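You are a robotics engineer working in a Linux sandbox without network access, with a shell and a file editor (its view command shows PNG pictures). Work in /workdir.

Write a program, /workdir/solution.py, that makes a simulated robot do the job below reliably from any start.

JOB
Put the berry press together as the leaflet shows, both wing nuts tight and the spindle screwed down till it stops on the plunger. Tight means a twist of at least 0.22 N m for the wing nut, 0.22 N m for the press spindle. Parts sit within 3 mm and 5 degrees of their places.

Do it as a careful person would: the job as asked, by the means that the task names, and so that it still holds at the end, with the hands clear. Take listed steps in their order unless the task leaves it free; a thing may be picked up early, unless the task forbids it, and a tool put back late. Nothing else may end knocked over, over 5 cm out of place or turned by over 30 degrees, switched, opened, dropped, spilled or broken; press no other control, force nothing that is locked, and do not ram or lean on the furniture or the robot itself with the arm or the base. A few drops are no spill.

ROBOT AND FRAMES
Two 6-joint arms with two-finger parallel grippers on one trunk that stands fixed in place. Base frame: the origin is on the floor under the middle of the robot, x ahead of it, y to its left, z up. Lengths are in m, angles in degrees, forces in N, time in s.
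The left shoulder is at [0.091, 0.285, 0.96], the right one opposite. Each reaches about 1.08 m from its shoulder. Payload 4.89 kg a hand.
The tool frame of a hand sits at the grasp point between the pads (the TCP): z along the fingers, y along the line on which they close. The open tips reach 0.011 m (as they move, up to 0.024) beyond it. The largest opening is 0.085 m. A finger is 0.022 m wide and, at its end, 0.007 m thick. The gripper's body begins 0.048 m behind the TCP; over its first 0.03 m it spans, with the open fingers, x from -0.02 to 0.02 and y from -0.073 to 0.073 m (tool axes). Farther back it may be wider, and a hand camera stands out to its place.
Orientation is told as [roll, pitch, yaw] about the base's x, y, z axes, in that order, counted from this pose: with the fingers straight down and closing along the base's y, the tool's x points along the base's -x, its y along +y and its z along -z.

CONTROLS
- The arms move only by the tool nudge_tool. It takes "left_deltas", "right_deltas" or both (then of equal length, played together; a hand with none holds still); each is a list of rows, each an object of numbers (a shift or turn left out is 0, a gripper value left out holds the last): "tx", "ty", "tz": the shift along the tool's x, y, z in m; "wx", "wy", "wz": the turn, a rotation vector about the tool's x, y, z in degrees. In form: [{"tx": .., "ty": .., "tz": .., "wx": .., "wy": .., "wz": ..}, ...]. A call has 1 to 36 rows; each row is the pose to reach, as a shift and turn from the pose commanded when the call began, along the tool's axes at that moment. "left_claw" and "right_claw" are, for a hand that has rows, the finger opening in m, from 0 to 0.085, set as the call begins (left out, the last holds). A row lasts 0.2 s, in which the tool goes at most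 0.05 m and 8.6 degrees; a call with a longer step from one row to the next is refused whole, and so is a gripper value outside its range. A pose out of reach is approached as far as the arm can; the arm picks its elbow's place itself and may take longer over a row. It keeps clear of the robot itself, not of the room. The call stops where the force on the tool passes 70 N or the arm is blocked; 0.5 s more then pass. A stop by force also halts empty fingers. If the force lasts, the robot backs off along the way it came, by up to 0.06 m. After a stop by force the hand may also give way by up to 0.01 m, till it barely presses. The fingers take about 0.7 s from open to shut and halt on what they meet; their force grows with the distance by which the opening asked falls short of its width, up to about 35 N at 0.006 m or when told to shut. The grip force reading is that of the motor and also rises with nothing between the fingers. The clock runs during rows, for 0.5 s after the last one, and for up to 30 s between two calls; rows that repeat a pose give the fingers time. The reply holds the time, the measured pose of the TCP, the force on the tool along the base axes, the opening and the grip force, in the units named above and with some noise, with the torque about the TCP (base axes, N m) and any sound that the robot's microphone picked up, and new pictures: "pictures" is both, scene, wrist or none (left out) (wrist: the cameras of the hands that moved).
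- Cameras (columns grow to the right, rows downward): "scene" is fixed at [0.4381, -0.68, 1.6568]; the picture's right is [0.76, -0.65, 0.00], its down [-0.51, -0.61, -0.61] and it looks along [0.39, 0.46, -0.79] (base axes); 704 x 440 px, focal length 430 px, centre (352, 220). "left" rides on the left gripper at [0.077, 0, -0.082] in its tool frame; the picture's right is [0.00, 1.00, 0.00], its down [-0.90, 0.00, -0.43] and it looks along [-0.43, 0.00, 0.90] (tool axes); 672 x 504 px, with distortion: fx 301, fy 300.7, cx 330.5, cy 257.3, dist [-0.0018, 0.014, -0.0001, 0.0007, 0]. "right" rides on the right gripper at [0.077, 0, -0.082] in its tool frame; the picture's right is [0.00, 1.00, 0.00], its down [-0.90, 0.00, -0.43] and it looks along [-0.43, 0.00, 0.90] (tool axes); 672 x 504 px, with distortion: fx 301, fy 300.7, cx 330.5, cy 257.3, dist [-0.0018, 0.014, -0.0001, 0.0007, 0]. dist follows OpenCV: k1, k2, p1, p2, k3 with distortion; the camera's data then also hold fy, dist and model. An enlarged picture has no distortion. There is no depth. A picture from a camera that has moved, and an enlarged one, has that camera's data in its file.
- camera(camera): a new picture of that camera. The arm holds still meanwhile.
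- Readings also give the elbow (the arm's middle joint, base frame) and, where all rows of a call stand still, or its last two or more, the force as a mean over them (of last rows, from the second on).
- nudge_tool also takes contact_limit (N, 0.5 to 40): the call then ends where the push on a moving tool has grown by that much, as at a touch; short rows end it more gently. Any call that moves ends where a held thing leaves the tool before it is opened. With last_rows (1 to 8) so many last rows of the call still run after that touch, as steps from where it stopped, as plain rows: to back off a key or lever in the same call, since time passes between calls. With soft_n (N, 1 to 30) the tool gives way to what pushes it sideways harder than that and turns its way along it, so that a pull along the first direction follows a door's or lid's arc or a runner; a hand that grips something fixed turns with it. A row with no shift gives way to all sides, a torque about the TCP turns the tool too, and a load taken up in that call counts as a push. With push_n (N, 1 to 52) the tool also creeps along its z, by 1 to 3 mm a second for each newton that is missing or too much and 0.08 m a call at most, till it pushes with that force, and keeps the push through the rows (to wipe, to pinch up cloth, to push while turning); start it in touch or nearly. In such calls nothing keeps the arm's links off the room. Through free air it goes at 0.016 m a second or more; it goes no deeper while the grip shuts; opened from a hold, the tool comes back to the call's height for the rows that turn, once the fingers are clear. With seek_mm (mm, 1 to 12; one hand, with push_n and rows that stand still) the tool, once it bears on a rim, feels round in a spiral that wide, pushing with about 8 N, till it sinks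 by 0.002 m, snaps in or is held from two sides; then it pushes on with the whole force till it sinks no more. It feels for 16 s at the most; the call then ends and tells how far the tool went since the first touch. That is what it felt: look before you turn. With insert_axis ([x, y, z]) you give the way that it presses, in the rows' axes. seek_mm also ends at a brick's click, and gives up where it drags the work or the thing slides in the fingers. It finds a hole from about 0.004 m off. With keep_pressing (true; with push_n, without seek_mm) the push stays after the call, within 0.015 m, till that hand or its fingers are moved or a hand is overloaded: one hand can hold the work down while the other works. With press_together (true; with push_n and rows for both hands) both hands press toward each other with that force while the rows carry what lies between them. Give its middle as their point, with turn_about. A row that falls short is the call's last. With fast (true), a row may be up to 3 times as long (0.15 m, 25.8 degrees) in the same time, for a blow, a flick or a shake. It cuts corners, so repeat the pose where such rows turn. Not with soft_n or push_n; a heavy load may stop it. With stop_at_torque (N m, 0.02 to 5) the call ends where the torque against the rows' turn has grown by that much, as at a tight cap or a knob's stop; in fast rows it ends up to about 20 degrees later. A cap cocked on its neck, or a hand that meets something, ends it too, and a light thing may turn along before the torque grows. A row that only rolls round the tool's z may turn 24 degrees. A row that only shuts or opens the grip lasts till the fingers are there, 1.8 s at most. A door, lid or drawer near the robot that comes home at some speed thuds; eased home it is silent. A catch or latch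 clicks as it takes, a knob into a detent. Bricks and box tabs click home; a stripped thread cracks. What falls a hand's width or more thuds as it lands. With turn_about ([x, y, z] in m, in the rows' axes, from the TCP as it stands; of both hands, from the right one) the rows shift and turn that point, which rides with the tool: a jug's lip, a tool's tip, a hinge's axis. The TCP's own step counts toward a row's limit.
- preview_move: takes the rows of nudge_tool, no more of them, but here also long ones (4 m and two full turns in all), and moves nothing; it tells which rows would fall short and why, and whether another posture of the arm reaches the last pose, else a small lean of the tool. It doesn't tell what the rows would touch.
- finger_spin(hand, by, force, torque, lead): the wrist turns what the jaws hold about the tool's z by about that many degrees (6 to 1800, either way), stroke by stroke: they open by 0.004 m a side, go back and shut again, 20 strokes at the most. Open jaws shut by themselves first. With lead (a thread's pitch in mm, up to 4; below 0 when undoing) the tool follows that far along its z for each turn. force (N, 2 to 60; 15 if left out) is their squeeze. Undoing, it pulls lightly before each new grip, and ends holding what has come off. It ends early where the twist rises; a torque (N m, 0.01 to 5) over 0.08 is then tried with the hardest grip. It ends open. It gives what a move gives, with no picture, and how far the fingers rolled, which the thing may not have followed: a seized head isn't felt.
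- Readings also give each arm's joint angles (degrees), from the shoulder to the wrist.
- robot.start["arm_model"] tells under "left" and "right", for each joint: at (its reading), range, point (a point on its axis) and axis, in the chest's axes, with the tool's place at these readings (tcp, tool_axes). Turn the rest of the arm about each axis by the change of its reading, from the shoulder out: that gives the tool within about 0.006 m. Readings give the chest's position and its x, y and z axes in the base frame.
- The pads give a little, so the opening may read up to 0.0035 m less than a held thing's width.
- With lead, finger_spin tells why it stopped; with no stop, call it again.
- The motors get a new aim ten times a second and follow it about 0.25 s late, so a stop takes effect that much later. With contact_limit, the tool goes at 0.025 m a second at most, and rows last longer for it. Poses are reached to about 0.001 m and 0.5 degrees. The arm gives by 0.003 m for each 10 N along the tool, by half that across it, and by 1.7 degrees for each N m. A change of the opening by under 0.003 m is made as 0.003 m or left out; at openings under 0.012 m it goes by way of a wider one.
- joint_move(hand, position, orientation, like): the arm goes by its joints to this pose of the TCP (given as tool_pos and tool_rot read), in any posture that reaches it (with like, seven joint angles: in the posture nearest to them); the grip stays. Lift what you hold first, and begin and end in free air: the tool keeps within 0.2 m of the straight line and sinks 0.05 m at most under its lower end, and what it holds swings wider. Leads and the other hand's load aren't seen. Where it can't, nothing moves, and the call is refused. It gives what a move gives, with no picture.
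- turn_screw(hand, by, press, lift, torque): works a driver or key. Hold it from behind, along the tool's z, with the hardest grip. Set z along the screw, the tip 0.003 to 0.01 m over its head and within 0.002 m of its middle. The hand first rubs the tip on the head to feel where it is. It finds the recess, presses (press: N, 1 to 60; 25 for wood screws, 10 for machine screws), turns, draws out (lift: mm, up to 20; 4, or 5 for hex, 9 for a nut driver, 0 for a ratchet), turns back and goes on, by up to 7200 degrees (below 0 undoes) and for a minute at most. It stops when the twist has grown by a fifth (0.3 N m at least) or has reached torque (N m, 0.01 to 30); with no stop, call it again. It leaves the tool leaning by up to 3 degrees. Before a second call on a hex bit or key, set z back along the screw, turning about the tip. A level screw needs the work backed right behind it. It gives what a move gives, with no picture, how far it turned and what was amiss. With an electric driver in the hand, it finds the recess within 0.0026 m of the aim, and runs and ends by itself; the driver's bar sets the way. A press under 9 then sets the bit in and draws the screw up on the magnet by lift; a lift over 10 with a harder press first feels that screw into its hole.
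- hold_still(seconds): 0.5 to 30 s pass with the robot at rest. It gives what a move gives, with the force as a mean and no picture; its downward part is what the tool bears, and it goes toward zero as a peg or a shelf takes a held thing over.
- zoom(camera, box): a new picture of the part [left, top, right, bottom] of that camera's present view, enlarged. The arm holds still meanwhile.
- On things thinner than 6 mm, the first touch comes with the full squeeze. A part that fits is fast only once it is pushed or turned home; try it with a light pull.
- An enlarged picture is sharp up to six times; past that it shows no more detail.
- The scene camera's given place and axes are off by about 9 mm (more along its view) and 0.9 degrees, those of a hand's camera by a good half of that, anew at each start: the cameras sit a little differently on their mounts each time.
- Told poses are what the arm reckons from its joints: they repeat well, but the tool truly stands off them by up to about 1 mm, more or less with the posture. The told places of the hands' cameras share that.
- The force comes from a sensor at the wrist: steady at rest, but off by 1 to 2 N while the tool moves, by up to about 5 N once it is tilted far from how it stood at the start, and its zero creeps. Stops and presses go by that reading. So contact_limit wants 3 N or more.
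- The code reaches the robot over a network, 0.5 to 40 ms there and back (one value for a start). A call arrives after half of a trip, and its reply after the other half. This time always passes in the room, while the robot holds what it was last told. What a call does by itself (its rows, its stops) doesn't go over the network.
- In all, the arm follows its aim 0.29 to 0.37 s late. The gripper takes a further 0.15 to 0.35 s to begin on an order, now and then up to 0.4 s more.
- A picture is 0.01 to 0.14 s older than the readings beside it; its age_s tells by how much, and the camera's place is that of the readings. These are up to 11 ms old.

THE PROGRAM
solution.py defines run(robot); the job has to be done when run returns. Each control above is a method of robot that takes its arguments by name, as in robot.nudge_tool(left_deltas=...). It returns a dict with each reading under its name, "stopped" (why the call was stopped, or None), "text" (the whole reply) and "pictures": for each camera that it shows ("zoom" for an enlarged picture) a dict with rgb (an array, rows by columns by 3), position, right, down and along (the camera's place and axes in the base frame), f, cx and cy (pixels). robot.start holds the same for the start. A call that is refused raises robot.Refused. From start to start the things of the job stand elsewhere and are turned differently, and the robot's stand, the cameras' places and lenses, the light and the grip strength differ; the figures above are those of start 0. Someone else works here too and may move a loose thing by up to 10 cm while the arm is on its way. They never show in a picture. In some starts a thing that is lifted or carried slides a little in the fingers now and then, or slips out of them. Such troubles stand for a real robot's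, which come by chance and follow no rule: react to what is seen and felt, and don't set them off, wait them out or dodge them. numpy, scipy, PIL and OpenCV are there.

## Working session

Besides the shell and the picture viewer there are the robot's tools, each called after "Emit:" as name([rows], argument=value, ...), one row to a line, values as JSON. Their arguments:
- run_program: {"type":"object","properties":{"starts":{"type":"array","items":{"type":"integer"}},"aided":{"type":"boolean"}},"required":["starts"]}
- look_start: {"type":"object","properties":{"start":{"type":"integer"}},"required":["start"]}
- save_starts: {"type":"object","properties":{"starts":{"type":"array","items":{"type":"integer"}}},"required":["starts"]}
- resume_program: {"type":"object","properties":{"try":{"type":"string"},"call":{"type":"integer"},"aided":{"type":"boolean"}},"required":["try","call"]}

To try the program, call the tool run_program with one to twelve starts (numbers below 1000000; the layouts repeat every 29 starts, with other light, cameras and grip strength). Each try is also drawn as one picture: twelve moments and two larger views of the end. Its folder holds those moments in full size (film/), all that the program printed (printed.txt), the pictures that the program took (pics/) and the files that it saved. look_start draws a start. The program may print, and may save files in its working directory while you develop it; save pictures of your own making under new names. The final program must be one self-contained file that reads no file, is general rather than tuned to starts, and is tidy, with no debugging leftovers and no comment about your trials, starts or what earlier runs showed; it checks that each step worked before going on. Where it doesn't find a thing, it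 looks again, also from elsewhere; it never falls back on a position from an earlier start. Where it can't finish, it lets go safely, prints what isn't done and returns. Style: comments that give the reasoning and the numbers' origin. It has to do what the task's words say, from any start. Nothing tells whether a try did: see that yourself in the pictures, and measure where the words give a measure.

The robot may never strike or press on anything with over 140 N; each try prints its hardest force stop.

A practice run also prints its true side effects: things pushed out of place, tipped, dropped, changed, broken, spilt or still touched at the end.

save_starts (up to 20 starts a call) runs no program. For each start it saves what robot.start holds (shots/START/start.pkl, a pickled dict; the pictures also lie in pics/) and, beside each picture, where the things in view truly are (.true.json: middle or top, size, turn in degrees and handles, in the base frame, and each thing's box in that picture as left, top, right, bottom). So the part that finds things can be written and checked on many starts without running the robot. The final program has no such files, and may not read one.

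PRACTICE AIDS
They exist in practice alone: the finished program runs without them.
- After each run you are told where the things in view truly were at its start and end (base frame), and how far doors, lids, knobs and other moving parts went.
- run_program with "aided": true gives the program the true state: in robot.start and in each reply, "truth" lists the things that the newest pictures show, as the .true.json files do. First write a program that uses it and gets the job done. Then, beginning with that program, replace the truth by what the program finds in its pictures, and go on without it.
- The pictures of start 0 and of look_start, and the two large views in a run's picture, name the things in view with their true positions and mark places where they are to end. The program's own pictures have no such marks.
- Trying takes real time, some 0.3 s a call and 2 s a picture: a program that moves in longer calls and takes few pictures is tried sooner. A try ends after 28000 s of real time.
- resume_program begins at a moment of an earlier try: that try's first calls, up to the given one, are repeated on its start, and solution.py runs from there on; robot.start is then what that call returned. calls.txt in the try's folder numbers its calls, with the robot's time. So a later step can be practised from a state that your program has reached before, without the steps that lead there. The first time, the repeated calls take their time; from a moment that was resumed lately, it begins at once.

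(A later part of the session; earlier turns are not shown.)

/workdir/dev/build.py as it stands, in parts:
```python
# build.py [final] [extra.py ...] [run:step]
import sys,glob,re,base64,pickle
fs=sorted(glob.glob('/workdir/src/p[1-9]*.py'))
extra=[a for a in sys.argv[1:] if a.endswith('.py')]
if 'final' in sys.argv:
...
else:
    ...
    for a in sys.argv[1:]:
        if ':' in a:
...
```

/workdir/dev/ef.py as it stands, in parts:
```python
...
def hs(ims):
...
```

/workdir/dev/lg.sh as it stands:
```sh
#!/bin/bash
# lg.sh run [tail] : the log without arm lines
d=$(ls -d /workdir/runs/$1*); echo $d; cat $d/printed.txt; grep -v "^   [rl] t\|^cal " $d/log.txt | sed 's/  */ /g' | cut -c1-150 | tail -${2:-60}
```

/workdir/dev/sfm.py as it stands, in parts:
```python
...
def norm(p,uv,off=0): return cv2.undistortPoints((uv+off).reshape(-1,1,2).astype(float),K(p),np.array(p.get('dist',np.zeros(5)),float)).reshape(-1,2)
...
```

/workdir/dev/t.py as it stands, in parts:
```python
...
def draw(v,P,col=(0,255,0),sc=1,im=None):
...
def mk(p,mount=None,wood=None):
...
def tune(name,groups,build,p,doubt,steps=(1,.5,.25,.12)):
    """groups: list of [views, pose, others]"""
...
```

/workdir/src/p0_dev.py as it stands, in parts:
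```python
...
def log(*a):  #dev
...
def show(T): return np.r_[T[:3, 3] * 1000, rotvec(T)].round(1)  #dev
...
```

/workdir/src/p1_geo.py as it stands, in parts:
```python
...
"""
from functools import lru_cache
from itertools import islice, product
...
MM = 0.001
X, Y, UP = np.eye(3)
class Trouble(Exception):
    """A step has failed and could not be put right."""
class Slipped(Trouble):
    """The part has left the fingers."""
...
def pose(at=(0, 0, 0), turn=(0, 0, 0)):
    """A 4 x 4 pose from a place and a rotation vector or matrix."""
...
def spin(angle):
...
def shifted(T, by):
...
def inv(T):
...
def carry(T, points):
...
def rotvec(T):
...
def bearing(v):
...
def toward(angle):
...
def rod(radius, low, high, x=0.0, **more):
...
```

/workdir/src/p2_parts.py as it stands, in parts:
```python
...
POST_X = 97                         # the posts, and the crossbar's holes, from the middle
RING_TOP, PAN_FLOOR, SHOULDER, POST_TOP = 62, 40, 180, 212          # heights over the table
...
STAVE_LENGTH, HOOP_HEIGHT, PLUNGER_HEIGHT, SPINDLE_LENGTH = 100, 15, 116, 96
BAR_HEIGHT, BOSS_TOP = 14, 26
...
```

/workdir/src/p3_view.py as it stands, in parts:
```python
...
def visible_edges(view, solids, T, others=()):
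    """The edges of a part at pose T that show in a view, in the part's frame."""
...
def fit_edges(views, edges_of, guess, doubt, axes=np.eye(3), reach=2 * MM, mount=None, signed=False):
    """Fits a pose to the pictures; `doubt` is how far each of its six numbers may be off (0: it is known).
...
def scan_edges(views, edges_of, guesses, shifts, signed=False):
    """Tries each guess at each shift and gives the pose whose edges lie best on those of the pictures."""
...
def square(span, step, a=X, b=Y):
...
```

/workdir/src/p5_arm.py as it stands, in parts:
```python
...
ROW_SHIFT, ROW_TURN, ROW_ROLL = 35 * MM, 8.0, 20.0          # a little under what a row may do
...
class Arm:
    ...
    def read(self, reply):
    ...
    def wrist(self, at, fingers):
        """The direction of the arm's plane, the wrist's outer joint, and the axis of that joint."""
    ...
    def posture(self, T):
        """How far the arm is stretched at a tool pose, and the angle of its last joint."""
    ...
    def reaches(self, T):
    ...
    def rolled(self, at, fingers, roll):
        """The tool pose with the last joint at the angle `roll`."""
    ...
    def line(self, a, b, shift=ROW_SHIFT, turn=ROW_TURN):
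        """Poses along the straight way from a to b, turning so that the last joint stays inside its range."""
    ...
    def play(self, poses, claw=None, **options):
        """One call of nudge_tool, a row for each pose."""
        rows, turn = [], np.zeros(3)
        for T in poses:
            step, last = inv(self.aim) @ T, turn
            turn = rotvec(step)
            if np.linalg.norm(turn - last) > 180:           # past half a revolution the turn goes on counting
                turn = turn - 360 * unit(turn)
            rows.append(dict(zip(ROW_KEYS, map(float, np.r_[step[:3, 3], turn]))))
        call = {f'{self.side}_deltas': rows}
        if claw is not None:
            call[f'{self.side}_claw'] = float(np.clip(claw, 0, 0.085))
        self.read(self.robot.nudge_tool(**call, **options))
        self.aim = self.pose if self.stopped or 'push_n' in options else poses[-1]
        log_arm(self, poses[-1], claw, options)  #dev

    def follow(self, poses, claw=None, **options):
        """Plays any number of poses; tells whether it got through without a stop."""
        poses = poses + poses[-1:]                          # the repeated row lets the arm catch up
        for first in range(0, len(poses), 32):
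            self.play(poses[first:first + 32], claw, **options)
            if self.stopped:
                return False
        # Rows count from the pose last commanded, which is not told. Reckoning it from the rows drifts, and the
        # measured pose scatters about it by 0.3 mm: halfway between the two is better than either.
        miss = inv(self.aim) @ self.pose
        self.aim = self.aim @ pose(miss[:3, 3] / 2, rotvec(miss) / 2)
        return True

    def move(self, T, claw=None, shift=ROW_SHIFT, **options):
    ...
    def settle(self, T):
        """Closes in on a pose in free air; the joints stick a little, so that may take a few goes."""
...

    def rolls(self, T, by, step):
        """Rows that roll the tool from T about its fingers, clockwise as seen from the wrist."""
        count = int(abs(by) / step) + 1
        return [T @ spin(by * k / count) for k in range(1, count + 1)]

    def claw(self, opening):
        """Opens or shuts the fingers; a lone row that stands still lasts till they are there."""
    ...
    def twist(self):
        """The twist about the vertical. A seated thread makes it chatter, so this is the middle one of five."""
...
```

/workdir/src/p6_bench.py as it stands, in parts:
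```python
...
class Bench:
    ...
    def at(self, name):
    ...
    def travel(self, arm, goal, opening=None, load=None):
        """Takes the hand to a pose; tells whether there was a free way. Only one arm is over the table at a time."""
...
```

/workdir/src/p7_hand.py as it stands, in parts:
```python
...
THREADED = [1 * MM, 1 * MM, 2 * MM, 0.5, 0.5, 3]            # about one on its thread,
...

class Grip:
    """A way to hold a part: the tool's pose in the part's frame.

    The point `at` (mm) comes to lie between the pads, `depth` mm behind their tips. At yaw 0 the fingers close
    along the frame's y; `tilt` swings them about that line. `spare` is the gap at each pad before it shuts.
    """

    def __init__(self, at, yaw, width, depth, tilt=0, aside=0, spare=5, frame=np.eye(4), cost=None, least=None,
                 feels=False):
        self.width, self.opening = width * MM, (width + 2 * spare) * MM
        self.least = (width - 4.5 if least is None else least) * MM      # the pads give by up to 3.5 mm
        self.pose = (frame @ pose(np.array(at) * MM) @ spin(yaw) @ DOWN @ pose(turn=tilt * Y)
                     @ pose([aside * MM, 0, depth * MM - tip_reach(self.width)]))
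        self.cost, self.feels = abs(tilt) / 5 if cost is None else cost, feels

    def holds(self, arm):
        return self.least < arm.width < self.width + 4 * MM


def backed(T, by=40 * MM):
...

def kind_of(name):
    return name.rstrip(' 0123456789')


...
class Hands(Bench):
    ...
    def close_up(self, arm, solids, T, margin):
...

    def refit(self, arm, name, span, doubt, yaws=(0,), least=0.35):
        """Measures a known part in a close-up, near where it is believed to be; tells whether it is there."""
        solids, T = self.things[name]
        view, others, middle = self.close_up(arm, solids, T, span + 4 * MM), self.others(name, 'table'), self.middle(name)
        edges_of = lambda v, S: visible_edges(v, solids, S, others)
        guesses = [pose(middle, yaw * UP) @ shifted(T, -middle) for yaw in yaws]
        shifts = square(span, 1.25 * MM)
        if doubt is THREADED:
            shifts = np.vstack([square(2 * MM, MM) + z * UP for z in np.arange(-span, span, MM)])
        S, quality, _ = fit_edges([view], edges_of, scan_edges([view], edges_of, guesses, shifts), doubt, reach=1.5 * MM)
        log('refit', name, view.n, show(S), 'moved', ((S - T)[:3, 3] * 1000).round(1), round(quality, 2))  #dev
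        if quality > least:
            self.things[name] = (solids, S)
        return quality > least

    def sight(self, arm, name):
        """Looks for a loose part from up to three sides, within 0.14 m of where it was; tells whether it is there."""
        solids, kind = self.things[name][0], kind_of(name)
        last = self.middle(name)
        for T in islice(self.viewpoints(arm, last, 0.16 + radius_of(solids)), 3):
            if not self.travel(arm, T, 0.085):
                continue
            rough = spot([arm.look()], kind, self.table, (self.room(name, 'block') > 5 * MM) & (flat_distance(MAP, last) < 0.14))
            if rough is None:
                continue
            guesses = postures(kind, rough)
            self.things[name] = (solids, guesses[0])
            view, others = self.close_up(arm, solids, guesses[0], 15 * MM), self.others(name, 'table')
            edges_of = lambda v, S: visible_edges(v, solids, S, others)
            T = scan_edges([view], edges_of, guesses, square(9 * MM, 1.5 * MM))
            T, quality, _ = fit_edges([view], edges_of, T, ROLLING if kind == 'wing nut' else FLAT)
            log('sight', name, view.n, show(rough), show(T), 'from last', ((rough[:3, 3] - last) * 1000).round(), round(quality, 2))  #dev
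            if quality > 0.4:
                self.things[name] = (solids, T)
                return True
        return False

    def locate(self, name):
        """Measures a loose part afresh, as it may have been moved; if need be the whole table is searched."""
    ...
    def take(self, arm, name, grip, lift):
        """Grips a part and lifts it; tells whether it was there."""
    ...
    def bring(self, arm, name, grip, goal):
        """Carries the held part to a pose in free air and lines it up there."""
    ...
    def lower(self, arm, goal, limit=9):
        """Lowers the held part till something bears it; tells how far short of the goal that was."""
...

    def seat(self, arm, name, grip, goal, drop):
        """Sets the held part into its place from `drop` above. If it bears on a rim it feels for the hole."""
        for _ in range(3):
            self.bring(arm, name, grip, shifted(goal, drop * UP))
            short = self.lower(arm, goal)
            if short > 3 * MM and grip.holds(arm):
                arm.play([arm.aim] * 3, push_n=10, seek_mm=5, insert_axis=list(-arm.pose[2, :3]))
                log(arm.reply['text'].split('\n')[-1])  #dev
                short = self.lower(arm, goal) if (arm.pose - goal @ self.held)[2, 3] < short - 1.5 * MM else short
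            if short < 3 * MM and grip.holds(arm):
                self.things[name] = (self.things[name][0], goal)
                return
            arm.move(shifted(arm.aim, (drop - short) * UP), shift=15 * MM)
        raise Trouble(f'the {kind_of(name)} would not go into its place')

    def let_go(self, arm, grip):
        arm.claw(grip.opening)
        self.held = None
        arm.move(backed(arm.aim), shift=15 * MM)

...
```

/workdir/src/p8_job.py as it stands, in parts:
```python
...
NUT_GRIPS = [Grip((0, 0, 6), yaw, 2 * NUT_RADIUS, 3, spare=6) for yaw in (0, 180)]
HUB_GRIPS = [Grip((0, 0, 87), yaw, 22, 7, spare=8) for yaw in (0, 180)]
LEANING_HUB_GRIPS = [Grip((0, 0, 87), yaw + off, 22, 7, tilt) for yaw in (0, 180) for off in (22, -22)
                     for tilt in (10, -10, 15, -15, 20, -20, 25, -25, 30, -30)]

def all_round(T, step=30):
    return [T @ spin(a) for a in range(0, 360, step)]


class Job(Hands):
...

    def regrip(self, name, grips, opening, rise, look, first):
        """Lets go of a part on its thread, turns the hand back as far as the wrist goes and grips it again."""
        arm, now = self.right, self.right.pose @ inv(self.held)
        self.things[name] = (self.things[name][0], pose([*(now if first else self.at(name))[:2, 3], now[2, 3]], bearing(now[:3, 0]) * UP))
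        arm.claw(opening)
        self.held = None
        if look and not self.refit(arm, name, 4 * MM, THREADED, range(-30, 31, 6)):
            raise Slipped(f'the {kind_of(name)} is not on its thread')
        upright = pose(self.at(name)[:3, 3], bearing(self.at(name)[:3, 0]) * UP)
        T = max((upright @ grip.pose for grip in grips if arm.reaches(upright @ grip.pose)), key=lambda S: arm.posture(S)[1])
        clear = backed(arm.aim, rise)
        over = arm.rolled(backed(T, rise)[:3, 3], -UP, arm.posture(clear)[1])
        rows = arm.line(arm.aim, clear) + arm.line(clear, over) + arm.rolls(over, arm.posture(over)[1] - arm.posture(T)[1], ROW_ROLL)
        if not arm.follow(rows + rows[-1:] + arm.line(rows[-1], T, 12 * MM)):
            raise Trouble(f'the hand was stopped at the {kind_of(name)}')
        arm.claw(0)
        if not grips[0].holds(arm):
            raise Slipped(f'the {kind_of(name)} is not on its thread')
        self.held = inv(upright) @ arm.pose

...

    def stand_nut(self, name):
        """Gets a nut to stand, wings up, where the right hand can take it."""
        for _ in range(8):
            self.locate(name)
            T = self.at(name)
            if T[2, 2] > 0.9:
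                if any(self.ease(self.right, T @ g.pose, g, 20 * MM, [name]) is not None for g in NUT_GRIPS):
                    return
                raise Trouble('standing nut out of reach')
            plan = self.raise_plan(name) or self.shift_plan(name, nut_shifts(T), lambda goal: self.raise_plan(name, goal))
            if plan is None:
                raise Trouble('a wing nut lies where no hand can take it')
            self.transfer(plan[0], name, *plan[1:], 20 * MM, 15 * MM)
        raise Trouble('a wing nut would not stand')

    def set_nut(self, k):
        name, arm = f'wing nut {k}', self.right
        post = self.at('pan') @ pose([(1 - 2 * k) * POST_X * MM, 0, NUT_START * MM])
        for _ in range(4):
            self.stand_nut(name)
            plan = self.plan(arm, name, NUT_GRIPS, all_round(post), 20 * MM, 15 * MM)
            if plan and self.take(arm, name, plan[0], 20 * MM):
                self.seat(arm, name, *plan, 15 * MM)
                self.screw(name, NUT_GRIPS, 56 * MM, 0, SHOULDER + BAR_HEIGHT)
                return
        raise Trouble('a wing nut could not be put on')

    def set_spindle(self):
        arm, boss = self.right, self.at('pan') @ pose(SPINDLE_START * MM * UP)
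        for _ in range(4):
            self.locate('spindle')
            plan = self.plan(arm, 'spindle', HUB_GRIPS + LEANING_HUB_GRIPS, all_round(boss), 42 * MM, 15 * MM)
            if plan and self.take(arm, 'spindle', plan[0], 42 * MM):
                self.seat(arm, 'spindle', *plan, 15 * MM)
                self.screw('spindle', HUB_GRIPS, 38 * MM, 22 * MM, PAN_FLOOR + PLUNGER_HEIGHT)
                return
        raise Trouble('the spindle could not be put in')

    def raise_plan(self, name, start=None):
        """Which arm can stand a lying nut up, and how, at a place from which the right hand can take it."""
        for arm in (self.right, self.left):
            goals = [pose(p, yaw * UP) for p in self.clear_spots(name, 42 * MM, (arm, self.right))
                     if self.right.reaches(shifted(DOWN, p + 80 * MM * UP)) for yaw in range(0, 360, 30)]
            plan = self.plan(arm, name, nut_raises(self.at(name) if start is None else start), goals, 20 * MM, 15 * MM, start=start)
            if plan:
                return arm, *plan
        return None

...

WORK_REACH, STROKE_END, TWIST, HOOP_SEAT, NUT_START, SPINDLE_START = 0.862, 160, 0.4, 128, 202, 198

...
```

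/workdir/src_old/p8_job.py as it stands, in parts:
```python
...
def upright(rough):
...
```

```bash
cd /workdir; f=$(ls runs/020*/log.txt); grep -h -o "stopped in row.*" runs/0*/log.txt | sed 's/row [0-9]*/row N/' | cut -c1-330 | sort | uniq -c | sort -rn | head; n=$(grep -n "STROKE 2 " $f | head -1 | cut -d: -f1); sed -n "$((n-4)),\$p" $f | cut -c1-200 | head -60; ls runs/020*; sed -n 1,5p runs/020*/calls.txt | cut -c1-300
```

```text
      6 stopped in row N (left hand): the force on the tool changed by as much as was asked; the commanded pose now lies on the row's line, as far along as the tool got 
      5 stopped in row N (right hand): the force on the tool changed by as much as was asked; the commanded pose now lies on the row's line, as far along as the tool got 
      3 stopped in row N (right hand): the torque grew by the amount asked; the commanded pose is now the measured one 
      2 stopped in row N (right hand): the held thing left the tool; the commanded pose is now the measured one 
      1 stopped in row N (right hand): the torque grew by the amount asked; the commanded pose is now the measured one
      1 stopped in row N (right hand): the held thing left the tool; the commanded pose is now the measured one
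      1 stopped in row N (right hand): the force on the tool changed by as much as was asked; the commanded pose now lies on the row's line, as far along as the tool got 58.4 
      1 stopped in row N (left hand): the held thing left the tool; the commanded pose is now the measured one 
   r t859 [705.8 -81.7 965.9] err [-0.  -0.1 -0. ] [ 0.  -0.1 -0. ] F [-3.4 -6.1  4.5] Tz -0.060 w 17.9  {'push_n': 4, 'stop_at_torque': 0.12}  
   r t861 [705.8 -81.8 965.9] err [ 0.  -0.1  0. ] [ 0.1  0.1 -0. ] F [ 0.6 -0.1 -0.4] Tz -0.010 w 55.6 c56   
   r t865 [706.8 -79.  963.4] err [ 0.4  1.5 -2.6] [ 0.1 -0.4  0.1] F [ 0.3  0.1 -0.3] Tz -0.010 w 55.6    
   r t866 [707.8 -79.9 963.3] err [ 1.2 -0.2 -1.4] [-0.1 -0.3  0. ] F [ 2.6 -2.7 -0.1] Tz -0.020 w 17.9 c0   
STROKE 2 over seat 6.1
   r t872 [705.2 -82.2 962.7] err [-1.4 -2.5 -2. ] [-0.4  0.6  0.1] F [-9.6 -9.7  2.8] Tz 0.040 w 17.9  {'push_n': 4, 'stop_at_torque': 0.12}  
   r t873 [705.2 -82.3 962.7] err [ 0.  -0.1  0. ] [-0.1 -0.1  0. ] F [ 0.4 -0.1  0.2] Tz 0.000 w 55.6 c56   
   r t877 [708.4 -77.5 963.3] err [ 2.   3.  -2.1] [ 0.6 -0.6 -0.1] F [-0.2  0.3 -0.3] Tz 0.000 w 55.6    
   r t878 [709.4 -79.  963.4] err [ 2. -0. -1.] [ 0.2 -0.5 -0.2] F [ 3.1 -3.3 -0.1] Tz -0.020 w 17.9 c0   
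STROKE 3 over seat 5.5
   r t883 [705.3 -80.2 962.8] err [-2.1 -1.2 -1.6] [-0.3  0.1  0.1] F [-10.7  -7.7   3.5] Tz 0.030 w 16.9  {'push_n': 4, 'stop_at_torque': 0.12}  
   r t886 [705.2 -80.3 962.8] err [-0.1 -0.1  0. ] [-0.1 -0.1 -0. ] F [0.4 0.  0. ] Tz -0.010 w 55.6 c56   
refit wing nut 0 20 [ 707.   -79.5  937.8   -0.1    0.1 -121.5] moved [ 0.6  0.9 -0.3] 0.79
   r t890 [710.2 -76.5 963.5] err [ 3.2  3.  -1.1] [ 0.4 -0.3 -0.1] F [ 0.5  0.4 -0.2] Tz 0.010 w 55.6    
   r t891 [709.  -75.8 963.5] err [ 0.4  2.2 -0.6] [ 0.3  0.  -0. ] F [-3.9  1.9  0.2] Tz -0.010 w 17.9 c0   
STROKE 4 over seat 4.7
   r t898 [705.2 -78.3 962.7] err [-3.4 -0.3 -1.4] [-0.2  0.6  0.1] F [-16.2  -6.7   3.9] Tz 0.040 w 17.9  {'push_n': 4, 'stop_at_torque': 0.12}  
   r t900 [705.9 -78.1 961.9] err [ 0.7  0.2 -0.8] [-0.1 -0.1  0. ] F [0.3 0.5 0. ] Tz -0.020 w 55.6 c56   
   r t903 [712.  -78.  963.3] err [ 5.   1.5 -0.5] [ 0.5 -0.8 -0.4] F [ 0.1 -0.2 -0.2] Tz 0.010 w 55.6    
   r t905 [709.9 -74.6 963.3] err [ 0.4  4.2 -0.3] [ 0.6 -0.1 -0.2] F [-5.2  7.1  0.8] Tz -0.020 w 17.9 c0   
STROKE 5 over seat 3.9
   r t910 [707.  -77.  962.5] err [-2.5  1.8 -1.1] [0.2 0.2 0.2] F [-13.9   0.4   3.4] Tz 0.040 w 17.9  {'push_n': 4, 'stop_at_torque': 0.12}  
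   r t912 [706.9 -76.9 962.4] err [-0.1  0.1 -0.1] [0. 0. 0.] F [ 0.4  0.5 -0.1] Tz -0.010 w 55.6 c56   
   r t916 [712.3 -80.7 962.7] err [ 5.3 -1.2 -0.5] [ 0.1 -0.7 -0.1] F [ 0.2  0.1 -0.1] Tz -0.010 w 55.6    
   r t917 [708.5 -75.9 963.1] err [-1.2  4.2  0.2] [0.5 0.  0.2] F [-10.2  10.4   2.3] Tz 0.010 w 17.9 c0   
STROKE 6 over seat 3.3
   r t920 [708.5 -75.8 962.4] err [-1.2  4.3 -0.5] [0.5 0.2 0.2] F [-10.3  10.1   3.8] Tz 0.010 w 17.9  {'push_n': 4, 'stop_at_torque': 0.12}  
   r t922 [709.1 -76.6 962.4] err [ 0.6 -0.8  0. ] [0. 0. 0.] F [ 0.3 -0.1  0.1] Tz -0.030 w 55.6 c56   
   r t926 [710.5 -83.7 961. ] err [ 3.5 -4.2 -1.6] [-0.3 -0.6 -0.4] F [0.3 0.5 0.1] Tz -0.010 w 55.6    
   r t928 [706.1 -77.7 961.6] err [-2.7  3.9 -0.2] [0.3 0.1 0.1] F [-10.4  13.1   1.6] Tz 0.040 w 17.9 c0   
STROKE 7 over seat 2.6
   r t932 [708.5 -76.  961.4] err [-0.3  5.6 -0.4] [ 0.9 -0.2  0.2] F [-3.3 21.4  4.5] Tz 0.020 w 16.9  {'push_n': 4, 'stop_at_torque': 0.12}  
   r t934 [708.5 -75.9 961.4] err [0.  0.1 0. ] [-0.1  0.1  0. ] F [ 0.4  0.  -0.1] Tz -0.020 w 55.6 c56   
refit wing nut 0 21 [ 708.9  -76.1  935.2   -0.2    0.1 -119.9] moved [ 1.9  3.4 -0.4] 0.71
   r t938 [711.  -83.9 959.1] err [ 2.1 -7.8 -2.9] [-1.2  0.1 -0.3] F [ 0.2  0.1 -0.2] Tz -0.020 w 55.6    
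   r t940 [705.9 -80.8 960.9] err [-4.  -0.8  0.4] [-0.4  0.5  0.1] F [-15.2   6.8   4.3] Tz 0.040 w 43.2 c0   
GAVE UP Traceback (most recent call last):
  File "solution.py", line 1541, in run
    step()
    ~~~~^^
  File "solution.py", line 1535, in <lambda>
    ('the crossbar', job.set_crossbar), ('the first wing nut', lambda: job.set_nut(0)),
                                                                       ~~~~~~~~~~~^^^
  File "solution.py", line 1457, in set_nut
    self.screw(name, NUT_GRIPS, 56 * MM, 0, SHOULDER + BAR_HEIGHT)
    ~~~~~~~~~~^^^^^^^^^^^^^^^^^^^^^^^^^^^^^^^^^^^^^^^^^^^^^^^^^^^^
  File "solution.py", line 1430, in screw
    self.regrip(name, grips, opening, rise, stroke % 4 == 0 or seated, stroke == 0)
    ~~~~~~~~~~~^^^^^^^^^^^^^^^^^^^^^^^^^^^^^^^^^^^^^^^^^^^^^^^^^^^^^^^^^^^^^^^^^^^^
  File "solution.py", line 1405, in regrip
    raise Slipped(f'the {kind_of(name)} is not on its thread')
<run_path>.Slipped: the wing nut is not on its thread

calls.txt
film
film.png
log.txt
pics
printed.txt
solution.py
state6.pkl
views.pkl
1 3.5 s nudge_tool
2 7.4 s nudge_tool
3 7.4 s camera
4 9.7 s nudge_tool
5 9.7 s camera
```

```bash
cd /workdir; cat dev/sv.py; cat dev/t.py; python dev/sv.py 020 2 1 17 18; python dev/sv.py 2>/dev/null; grep -n "crossbar" runs/019*/log.txt | cut -c1-200
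```

```text
# sv.py run cols scale n n n
exec(open('/workdir/dev/t.py').read())
P=views(sys.argv[1]); cols=int(sys.argv[2]); sc=float(sys.argv[3]); ims=[]
for n in sys.argv[4:]:
    im=cv2.resize(cv2.imdecode(P[int(n)]['jpg'],1),None,fx=sc,fy=sc,interpolation=cv2.INTER_AREA); cv2.putText(im,n,(4,16),0,.6,(0,255,255),2); ims.append(im)
cv2.imwrite('/workdir/v/a.png',vs([hs(ims[i:i+cols]) for i in range(0,len(ims),cols)]))
import sys,pickle,time,glob
exec(''.join(open(f).read() for f in sorted(glob.glob('/workdir/src/p[0-9]*.py'))))
sys.path.insert(0,'/workdir/dev')
np.set_printoptions(precision=2,suppress=True,linewidth=170)
from ef import hs,vs
def toolpose(st,h): return pose(st[h+'_tool_pos'],Rotation.from_euler('xyz',st[h+'_tool_rot'],degrees=True).as_matrix())@DOWN
def loadv(f,mount=np.zeros(6)):
    p=pickle.load(open(f,'rb')); h=p['cam']; st=p['state']
    return View(p,(gripper(round(st[h+'_width']*1000)),toolpose(st,h)),mount)
def draw(v,P,col=(0,255,0),sc=1,im=None):
    if im is None: im=cv2.resize(v.rgb[:,:,::-1],None,fx=sc,fy=sc,interpolation=cv2.INTER_CUBIC)
    for u in (v.pixels(P)+.5)*sc-.5:
        if 0<=u[0]<im.shape[1]-1 and 0<=u[1]<im.shape[0]-1: im[int(round(u[1])),int(round(u[0]))]=col; im[int(round(u[1])),int(round(u[0]))+1]=col
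    return im
def show(T): return np.r_[T[:3,3]*1000,rotvec(T)]
def views(run):
    out=[None]
    with open(glob.glob(f'/workdir/runs/{run}*/views.pkl')[0],'rb') as f:
        while True:
            try: out.append(pickle.load(f))
            except EOFError: return out
def mk(p,mount=None,wood=None):
    p=dict(p); p['rgb']=cv2.imdecode(p['jpg'],1)[:,:,::-1].copy()
    return View(p,(gripper(round(max(p['width'],0)*1000)),p['tool']),p['mount'] if mount is None else mount,p['wood'] if wood is None else wood)
def tune(name,groups,build,p,doubt,steps=(1,.5,.25,.12)):
    """groups: list of [views, pose, others]"""
    def ev(p,groups):
        S=build(*p); sc=[]; out=[]
        for V,g,others in groups:
            e=lambda v,T:visible_edges(v,S,T,others)
            T,q,_=fit_edges(V,e,g,doubt,reach=1*MM); out.append((T,q))
            for v in V:
                P,D=e(v,T); P=carry(T,P); f,n,c=seek_edges(v,P,D@T[:3,:3].T,3,False); sc.append((np.exp(-(((v.pixels(P)-f)*n).sum(1)/1.2)**2)*c).mean())
        return np.mean(sc),out
    p=np.array(p,float); best,o=ev(p,groups)
    for st in steps:
      for rep in range(2):
        for i in range(len(p)):
            for d in(st,-st):
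                while True:
                    r=p.copy(); r[i]+=d; s,oo=ev(r,groups)
                    if s>best+1e-3: best,p,o=s,r,oo
                    else: break
    print(name,p,round(best,2)); [print('   ',show(T),round(q,2)) for T,q in o]; return build(*p),o
54:crossbar [ 836.  -524.   739.1    0.     0.    78. ]
392:sight crossbar 104 [ 838.  -524.   739.1    0.     0.    78. ] [ 838.2 -523.6  738.6    0.     0.    78.1] from last [  2.   0. -13.] 0.93
393:TRANSFER right crossbar [ 838.2 -523.6  738.6    0.     0.    78.1] -> [ 733.6 -174.8  919.1    0.     0.   106.6] grip [  0.    0.   39.3 127.3 127.3  -0. ]
395:refit crossbar 105 [ 838.2 -523.6  738.4    0.     0.    78.2] moved [-0.  -0.1 -0.2] 0.82
400:in hand crossbar 106 [-0.3 -0.4 -0.1 -0.1  0.1 -0.1] 0.75
402:in hand crossbar 107 [ 0.1  0.   0.2 -0.1  0.2 -0.1] 0.74
410:refit crossbar 108 [ 733.2 -174.9  917.9    0.1    0.2  106.7] moved [-0.4 -0.1 -1.2] 0.72
486:    ('the crossbar', job.set_crossbar), ('the first wing nut', lambda: job.set_nut(0)),
```

View /workdir/v/a.png

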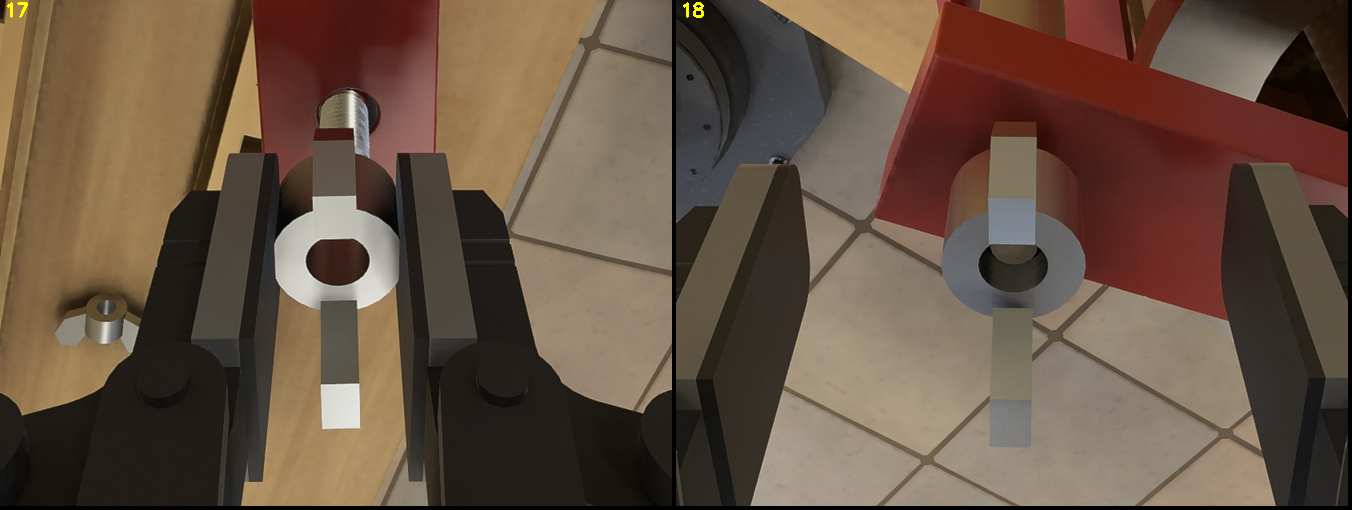

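```bash
cd /workdir; python - <<'E'
import re
def sub(f,a,b,n=1):
    s=open(f).read(); assert s.count(a)>=1,(f,a); open(f,'w').write(s.replace(a,b,n))
f='src/p5_arm.py'
sub(f,"""        self.aim = self.pose if self.stopped or 'push_n' in options else poses[-1]""","""        self.aim = self.pose if self.stopped else poses[-1]""")
sub(f,"""        for first in range(0, len(poses), 32):
            self.play(poses[first:first + 32], claw, **options)""","""        for first in range(0, len(poses), 36):
            self.play(poses[first:first + 36], claw, **options)""")
sub(f,"""        # measured pose scatters about it by 0.3 mm: halfway between the two is better than either.
        miss = inv(self.aim) @ self.pose
        self.aim = self.aim @ pose(miss[:3, 3] / 2, rotvec(miss) / 2)
""","""        # measured pose scatters about it by 0.3 mm: halfway between the two is better than either. A miss far
        # beyond that scatter means that the reckoning was lost while something held the hand.
        miss = inv(self.aim) @ self.pose
        share = 1.0 if np.linalg.norm(miss[:3, 3]) > 1.3 * MM else 0.5
        self.aim = self.aim @ pose(miss[:3, 3] * share, rotvec(miss) * share)
""")
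sub(f,'''    def rolls(self, T, by, step):
        """Rows that roll the tool from T about its fingers, clockwise as seen from the wrist."""
        count = int(abs(by) / step) + 1
        return [T @ spin(by * k / count) for k in range(1, count + 1)]
''','''    def roll(self, by, step=ROW_ROLL, pitch=0.0, **options):
        """Rolls the tool about its fingers, clockwise as seen from the wrist, and follows a thread of that pitch."""
        angles = np.linspace(0, by, int(abs(by) / step) + 2)[1:]
        return self.follow([self.aim @ pose(a / 360 * pitch * UP, a * UP) for a in angles], **options)
''')
f='src/p7_hand.py'
s=open(f).read()
a=s.index("    def refit("); b=s.index("    def sight(")
s=s[:a]+'''    def refit(self, arm, name, span, doubt, yaws=(0,), least=0.35, views=()):
        """Measures a known part in a close-up, and in any earlier `views`; tells whether it is about where it was."""
        solids, T = self.things[name]
        views = [*views, self.close_up(arm, solids, T, span + 4 * MM)]
        others, middle = self.others(name, 'table'), self.middle(name)
        edges_of = lambda v, S: visible_edges(v, solids, S, others)
        guesses = [pose(middle, yaw * UP) @ shifted(T, -middle) for yaw in yaws]
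        shifts = square(span, 1.25 * MM)
        if doubt is THREADED:
            shifts = np.vstack([square(3 * MM, MM) + z * UP for z in np.arange(-span, span, MM)])
        S, quality, _ = fit_edges(views, edges_of, scan_edges(views, edges_of, guesses, shifts), doubt, reach=1.5 * MM)
        log('refit', name, views[-1].n, show(S), 'moved', ((S - T)[:3, 3] * 1000).round(1), round(quality, 2))  #dev
        if quality > least:
            self.things[name] = (solids, S)
        return quality > least

    def triangulate(self, arm, name, yaws=(0,)):
        """Measures a part under the upright hand from two sides, which also tells its height."""
        first = self.close_up(arm, *self.things[name], 8 * MM)
        arm.roll(-120 if arm.posture(arm.aim)[1] < 40 else 120)
        return self.refit(arm, name, 4 * MM, THREADED, yaws, views=[first])

'''+s[b:]
a=s.index("    def seat("); b=s.index("    def let_go(")
s=s[:a]+'''    def seat(self, arm, name, grip, goal, drop):
        """Sets the held part into its place from `drop` above; if it bears on a rim, it is lifted and tried beside."""
        self.bring(arm, name, grip, shifted(goal, drop * UP))
        short = None
        for offset in PECKS:
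            if short is not None:
                arm.move(shifted(arm.aim, 3 * MM * UP))
                arm.settle(shifted(goal, offset + (short + 3 * MM) * UP) @ self.held)
            short = self.lower(arm, shifted(goal, offset))
            if not grip.holds(arm):
                raise Slipped(f'the {kind_of(name)} slipped out of the fingers')
            if short < 3 * MM:
                self.things[name] = (self.things[name][0], shifted(goal, offset))
                return
        raise Trouble(f'the {kind_of(name)} would not go into its place')

'''+s[b:]
s=s.replace('''

class Grip:''','''# Where a part is tried if it bears on a rim: two rings, spaced by about the play that the fits have.
PECKS = [0 * X] + [r * MM * toward(a + turn) for r, turn in ((1.3, 0), (2.5, 30)) for a in (0, 180, 60, 240, 120, 300)]


class Grip:''',1)
s=s.replace('''def kind_of(name):''','''def upright(T):
    return pose(T[:3, 3], bearing(T[:3, 0]) * UP)


def kind_of(name):''',1)
open(f,'w').write(s)
f='src/p8_job.py'
s=open(f).read()
a=s.index("    def regrip("); b=s.index("    def stand_nut(")
s=s[:a]+'''    def regrip(self, name, thread, look):
        """Lets go of a part on its thread, turns the hand back as far as the wrist goes and grips it again."""
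        arm, (solids, T) = self.right, self.things[name]
        now = upright(arm.pose @ inv(self.held))
        self.things[name] = (solids, pose([*T[:2, 3], now[2, 3]], now[:3, :3]))
        arm.claw(thread.opening)
        self.held = None
        if thread.rise:
            clear = backed(arm.aim, thread.rise)
            over = backed(self.at(name) @ thread.grips[0].pose, thread.rise)[:3, 3]
            arm.follow(arm.line(arm.aim, clear, 12 * MM) + arm.line(clear, arm.rolled(over, -UP, arm.posture(clear)[1])))
        if look and not self.triangulate(arm, name, range(-30, 31, 6)):
            raise Slipped(f'the {kind_of(name)} is not on its thread')
        poses = [upright(self.at(name)) @ grip.pose for grip in thread.grips]
        T = max((S for S in poses if arm.reaches(S)), key=lambda S: arm.posture(S)[1])
        arm.roll(arm.posture(arm.aim)[1] - arm.posture(T)[1])
        if thread.rise:
            arm.settle(backed(T, thread.rise))
            if not arm.move(T, contact_limit=6):
                raise Trouble(f'the hand was stopped at the {kind_of(name)}')
        arm.settle(T)
        arm.claw(0)
        if not thread.grips[0].holds(arm):
            raise Slipped(f'the {kind_of(name)} is not on its thread')
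        self.held = inv(upright(self.at(name))) @ arm.pose

    def tighten(self):
        """Turns on in small steps; tells whether the twist reached its mark."""
        arm = self.right
        zero = arm.twist()
        for turned in np.arange(0, arm.posture(arm.aim)[1] + STROKE_END, 2.5):
            arm.roll(2.5)
            if arm.torque[2] - zero > 0.75 * TWIST and arm.twist() - zero > TWIST:
                return True
            if turned % 60 == 57.5 and arm.twist() - zero < 0.06:
                break
        return False

    def screw(self, name, thread):
        """Screws the held part down, a stroke of the wrist at a time, till it is tight on its seat."""
        arm, firm, calm = self.right, False, False
        for stroke in range(int(1.8 * (thread.start - thread.seat) / thread.pitch) + 8):
            self.regrip(name, thread, look=not calm or stroke % 4 == 0)
            left = self.at(name)[2, 3] - self.table - thread.seat
            log('STROKE', stroke, 'over seat %.1f' % (left * 1000))  #dev
            if firm and left < 3 * MM:
                firm = calm = False
                if self.tighten():
                    self.things[name] = (self.things[name][0], upright(arm.pose @ inv(self.held)))
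                    arm.claw(thread.opening)
                    arm.move(backed(arm.aim), shift=15 * MM)
                    self.triangulate(arm, name, range(-30, 31, 6))  #dev
                    return
            else:
                before = arm.force
                firm = not arm.roll(arm.posture(arm.aim)[1] + STROKE_END, 10, thread.pitch, stop_at_torque=0.12, **thread.push)
                calm = not firm and np.linalg.norm(arm.force - before) < 5
        raise Trouble(f'the {kind_of(name)} did not come tight')

    def pinpoint(self, name):
        """Measures what a part is to be screwed to, from just over it."""
        arm = self.right
        over = self.middle(name) + 65 * MM * UP
        if not (self.travel(arm, arm.rolled(over, -UP, -60), 0.085) and self.triangulate(arm, name)):
            raise Trouble(f'the {kind_of(name)} was not found')
        return upright(self.at(name))

'''+s[b:]
a=s.index("    def set_nut("); b=s.index("    def raise_plan(")
s=s[:a]+'''    def set_nut(self, k):
        name, arm = f'wing nut {k}', self.right
        for _ in range(4):
            self.stand_nut(name)
            self.things['post'] = (POST_END, self.at('pan') @ pose([(1 - 2 * k) * POST_X * MM, 0, 0]))
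            post = pose([*self.pinpoint('post')[:2, 3], self.table + NUT_THREAD.start])
            del self.things['post']
            plan = self.plan(arm, name, NUT_GRIPS, all_round(post), 20 * MM, 15 * MM)
            if plan and self.take(arm, name, plan[0], 20 * MM):
                self.seat(arm, name, *plan, 15 * MM)
                self.screw(name, NUT_THREAD)
                return
        raise Trouble('a wing nut could not be put on')

    def set_spindle(self):
        arm = self.right
        for _ in range(4):
            boss = pose([*self.pinpoint('crossbar')[:2, 3], self.table + SPINDLE_THREAD.start])
            self.locate('spindle')
            plan = self.plan(arm, 'spindle', HUB_GRIPS + LEANING_HUB_GRIPS, all_round(boss), 42 * MM, 15 * MM)
            if plan and self.take(arm, 'spindle', plan[0], 42 * MM):
                self.seat(arm, 'spindle', *plan, 15 * MM)
                self.screw('spindle', SPINDLE_THREAD)
                return
        raise Trouble('the spindle could not be put in')

'''+s[b:]
s=s.replace('''

def all_round(''','''
Thread = namedtuple('Thread', 'grips opening rise pitch start seat push')
NUT_THREAD = Thread(NUT_GRIPS, 56 * MM, 0, 1.25 * MM, 202 * MM, (SHOULDER + BAR_HEIGHT) * MM, {})
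SPINDLE_THREAD = Thread(HUB_GRIPS, 38 * MM, 24 * MM, 2 * MM, 198 * MM, (PAN_FLOOR + PLUNGER_HEIGHT) * MM, {'push_n': 3})


def all_round(''',1)
s=s.replace("WORK_REACH, STROKE_END, TWIST, HOOP_SEAT, NUT_START, SPINDLE_START = 0.862, 160, 0.4, 128, 202, 198","WORK_REACH, STROKE_END, TWIST, HOOP_SEAT = 0.862, 160, 0.4, 128")
open(f,'w').write(s)
sub('src/p1_geo.py',"from functools","from collections import namedtuple\nfrom functools")
sub('src/p2_parts.py',"PAN = [","POST_END = [rod(4, SHOULDER + BAR_HEIGHT, POST_TOP)]\nPAN = [")
E
python dev/sv.py 019 2 1 104 108; python dev/build.py 019:6
```

```text
resume 019_start22 call 365
1591 lines
```

View /workdir/v/a.png

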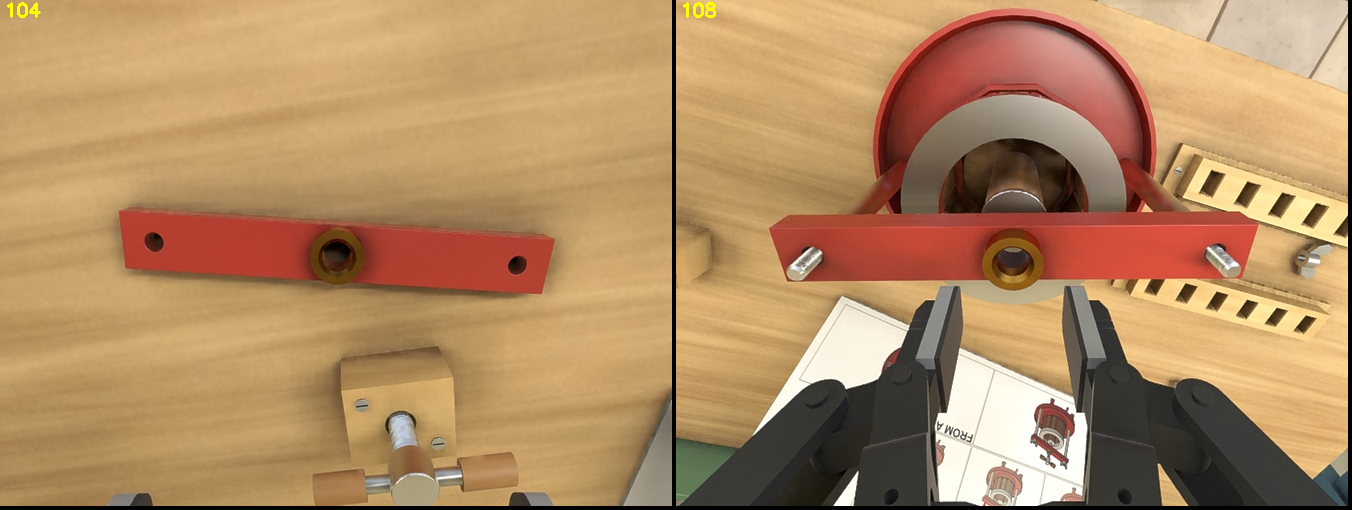

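Emit:
resume_program(try="019_start22", call=365)

```text
start 22: the program ran to its end; ended at 683 s after 49 calls; force stops 0; side effects: none; picture: runs/021_start22/film.png
truly, at the start (base frame, m): press pan middle [0.748, -0.17, 0.846], turned 107.0 degrees; oak stave middle [0.7, 0.2, 0.798], turned -90.0 degrees; oak stave middle [0.7, 0.162, 0.798], turned -90.0 degrees; oak stave middle [0.7, 0.124, 0.798], turned -90.0 degrees; oak stave middle [0.7, 0.086, 0.798], turned -90.0 degrees; oak stave middle [0.7, 0.048, 0.798], turned -90.0 degrees; oak stave middle [0.7, 0.01, 0.798], turned -90.0 degrees; oak stave middle [0.82, 0.2, 0.798], turned -90.0 degrees; oak stave middle [0.82, 0.162, 0.798], turned -90.0 degrees; oak stave middle [0.82, 0.124, 0.798], turned -90.0 degrees; oak stave middle [0.82, 0.086, 0.798], turned -90.0 degrees; oak stave middle [0.82, 0.048, 0.798], turned -90.0 degrees; oak stave middle [0.82, 0.01, 0.798], turned -90.0 degrees; wooden plunger middle [0.723, -0.658, 0.798], turned 34.0 degrees; top hoop middle [0.706, -0.424, 0.747], turned -97.0 degrees; crossbar middle [0.838, -0.523, 0.753], turned -101.0 degrees
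truly, at the end (base frame, m): press pan middle [0.748, -0.17, 0.846], turned 107.0 degrees; oak stave middle [0.722, -0.23, 0.83], turned -103.0 degrees; oak stave middle [0.68, -0.191, 0.83], turned -163.0 degrees; oak stave middle [0.679, -0.162, 0.83], turned -13.0 degrees; oak stave middle [0.692, -0.135, 0.83], turned -43.0 degrees; oak stave middle [0.75, -0.228, 0.83], turned 107.0 degrees; oak stave middle [0.747, -0.119, 0.83], turned -103.0 degrees; oak stave middle [0.772, -0.132, 0.83], turned -133.0 degrees; oak stave middle [0.788, -0.157, 0.83], turned -163.0 degrees; oak stave middle [0.79, -0.186, 0.83], turned -13.0 degrees; oak stave middle [0.695, -0.216, 0.83], turned -133.0 degrees; wooden plunger middle [0.735, -0.174, 0.838], turned 81.0 degrees; top hoop middle [0.735, -0.174, 0.875], turned -50.0 degrees; crossbar middle [0.733, -0.174, 0.933], turned -73.0 degrees; wing nut middle [0.639, 0.28, 0.752], turned 62.0 degrees; wing nut middle [0.749, 0.171, 0.749], turned -174.0 degrees
Gave up: the post was not found. Not done: the first wing nut, the second wing nut, the spindle, clearing the hands
```

```bash
cd /workdir; dev/lg.sh 021 16; cat > dev/ov.py <<'E'
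# ov.py run model 'x y z wx wy wz' n n ... : overlay
exec(open('/workdir/dev/t.py').read())
P=views(sys.argv[1]); S=eval(sys.argv[2]); p=np.array(sys.argv[3].strip('[]').split(),float); T=pose(p[:3]/1000,p[3:])
ims=[]
for n in sys.argv[4:]:
    v=mk(P[int(n)]); ims.append(draw(v,carry(T,visible_edges(v,S,T)[0])))
cv2.imwrite('/workdir/v/a.png',hs(ims))
E
python dev/ov.py 021 POST_END "$(grep 'refit post' runs/021*/log.txt | sed 's/.*\[\(.*\)\] moved.*/\1/')" 14 15
```

```text
/workdir/runs/021_start22
Gave up: the post was not found. Not done: the first wing nut, the second wing nut, the spindle, clearing the hands
sight wing nut 0 14 [640. 282. 739.1 0. 0. 0. ] [639.7 279.7 739.2 0.3 0.2 61.7] from last [ 1. 1. -12.] 0.92
refit post 16 [702.9 -84.9 735.1 0. 0. 106.6] moved [-3. -3. -4.] 0.0
GAVE UP Traceback (most recent call last):
 File "solution.py", line 1587, in run
 step()
 ~~~~^^
 File "solution.py", line 1581, in <lambda>
 ('the crossbar', job.set_crossbar), ('the first wing nut', lambda: job.set_nut(0)),
 ~~~~~~~~~~~^^^
 File "solution.py", line 1497, in set_nut
 post = pose([*self.pinpoint('post')[:2, 3], self.table + NUT_THREAD.start])
 ~~~~~~~~~~~~~^^^^^^^^
 File "solution.py", line 1474, in pinpoint
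 raise Trouble(f'the {kind_of(name)} was not found')
<run_path>.Trouble: the post was not found
```

View /workdir/v/a.png

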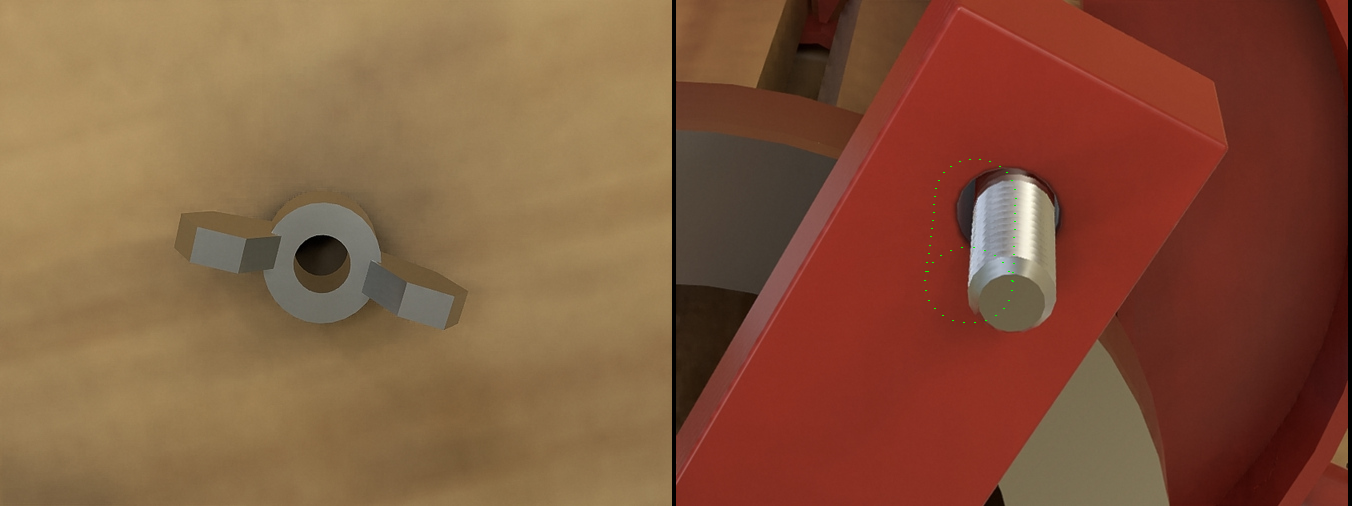

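```bash
cd /workdir; cat > dev/u2.py <<'E'
exec(open('/workdir/dev/t.py').read())
P=views('021'); V=[mk(P[15]),mk(P[16])]
g=pose([.7063,-.0815,.7391])
def build(r,top,ch,k): return [rod(r,196,top-ch),rod(r,top-ch,top,taper=k/r)]
S,o=tune('post',[[V,g,[]]],build,[4,212,1.2,3],[2*MM,2*MM,0,0,0,0],steps=(.5,.25,.1))
T=o[0][0]
cv2.imwrite('/workdir/v/a.png',hs([draw(v,carry(T,visible_edges(v,S,T)[0])) for v in V]))
E
python dev/u2.py
```

```text
post [  4.   212.15   1.55   3.  ] 0.5
    [705.21 -81.57 739.1    0.     0.     0.  ] 0.61
```

View /workdir/v/a.png

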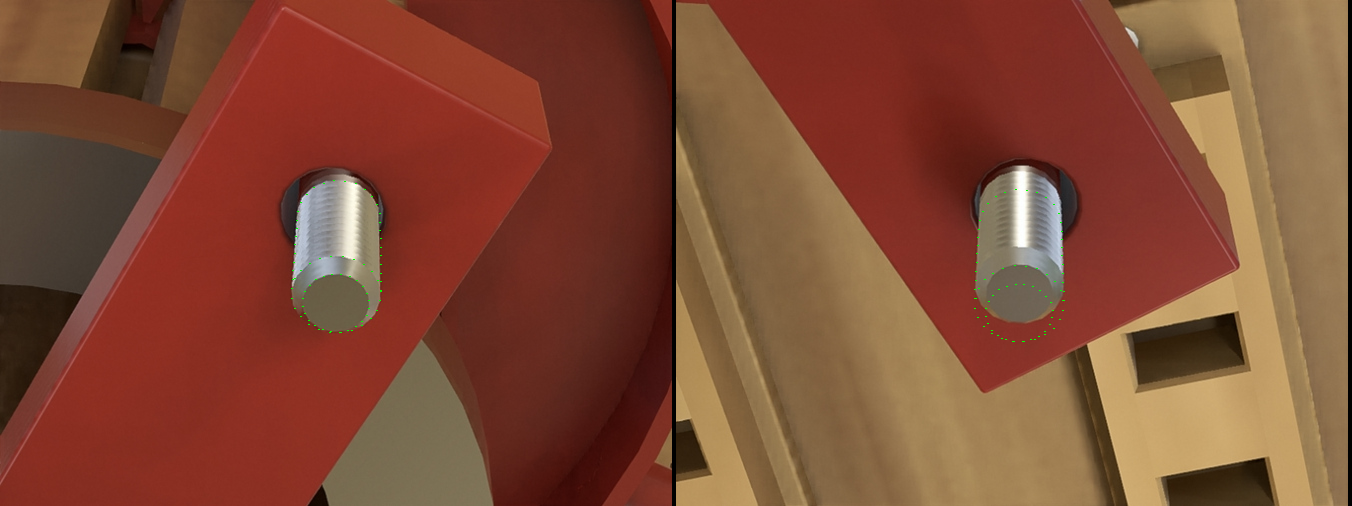

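```bash
cd /workdir; cat > dev/u2.py <<'E'
exec(open('/workdir/dev/t.py').read())
P=views('021'); V=[mk(P[15]),mk(P[16])]
g=pose([.7063,-.0815,.7391])
def build(r,top,ch,k): return [rod(r,194,top-ch),rod(r,top-ch,top,taper=k/r)]
S=build(4,209,1.5,3); e=lambda v,T:visible_edges(v,S,T)
shifts = np.vstack([square(3 * MM, MM) + z * UP for z in np.arange(-4*MM, 4*MM, MM)])
g=scan_edges(V,e,[g],shifts); T,q,_=fit_edges(V,e,g,THREADED,reach=1.5*MM); print(show(g),show(T),q)
cv2.imwrite('/workdir/v/a.png',hs([draw(v,carry(T,visible_edges(v,S,T)[0])) for v in V]))
E
python dev/u2.py
```

```text
[705.3 -81.5 739.1   0.    0.    0. ] [705.51 -81.43 739.26   0.08  -0.1    0.32] 0.5637254901960784
```

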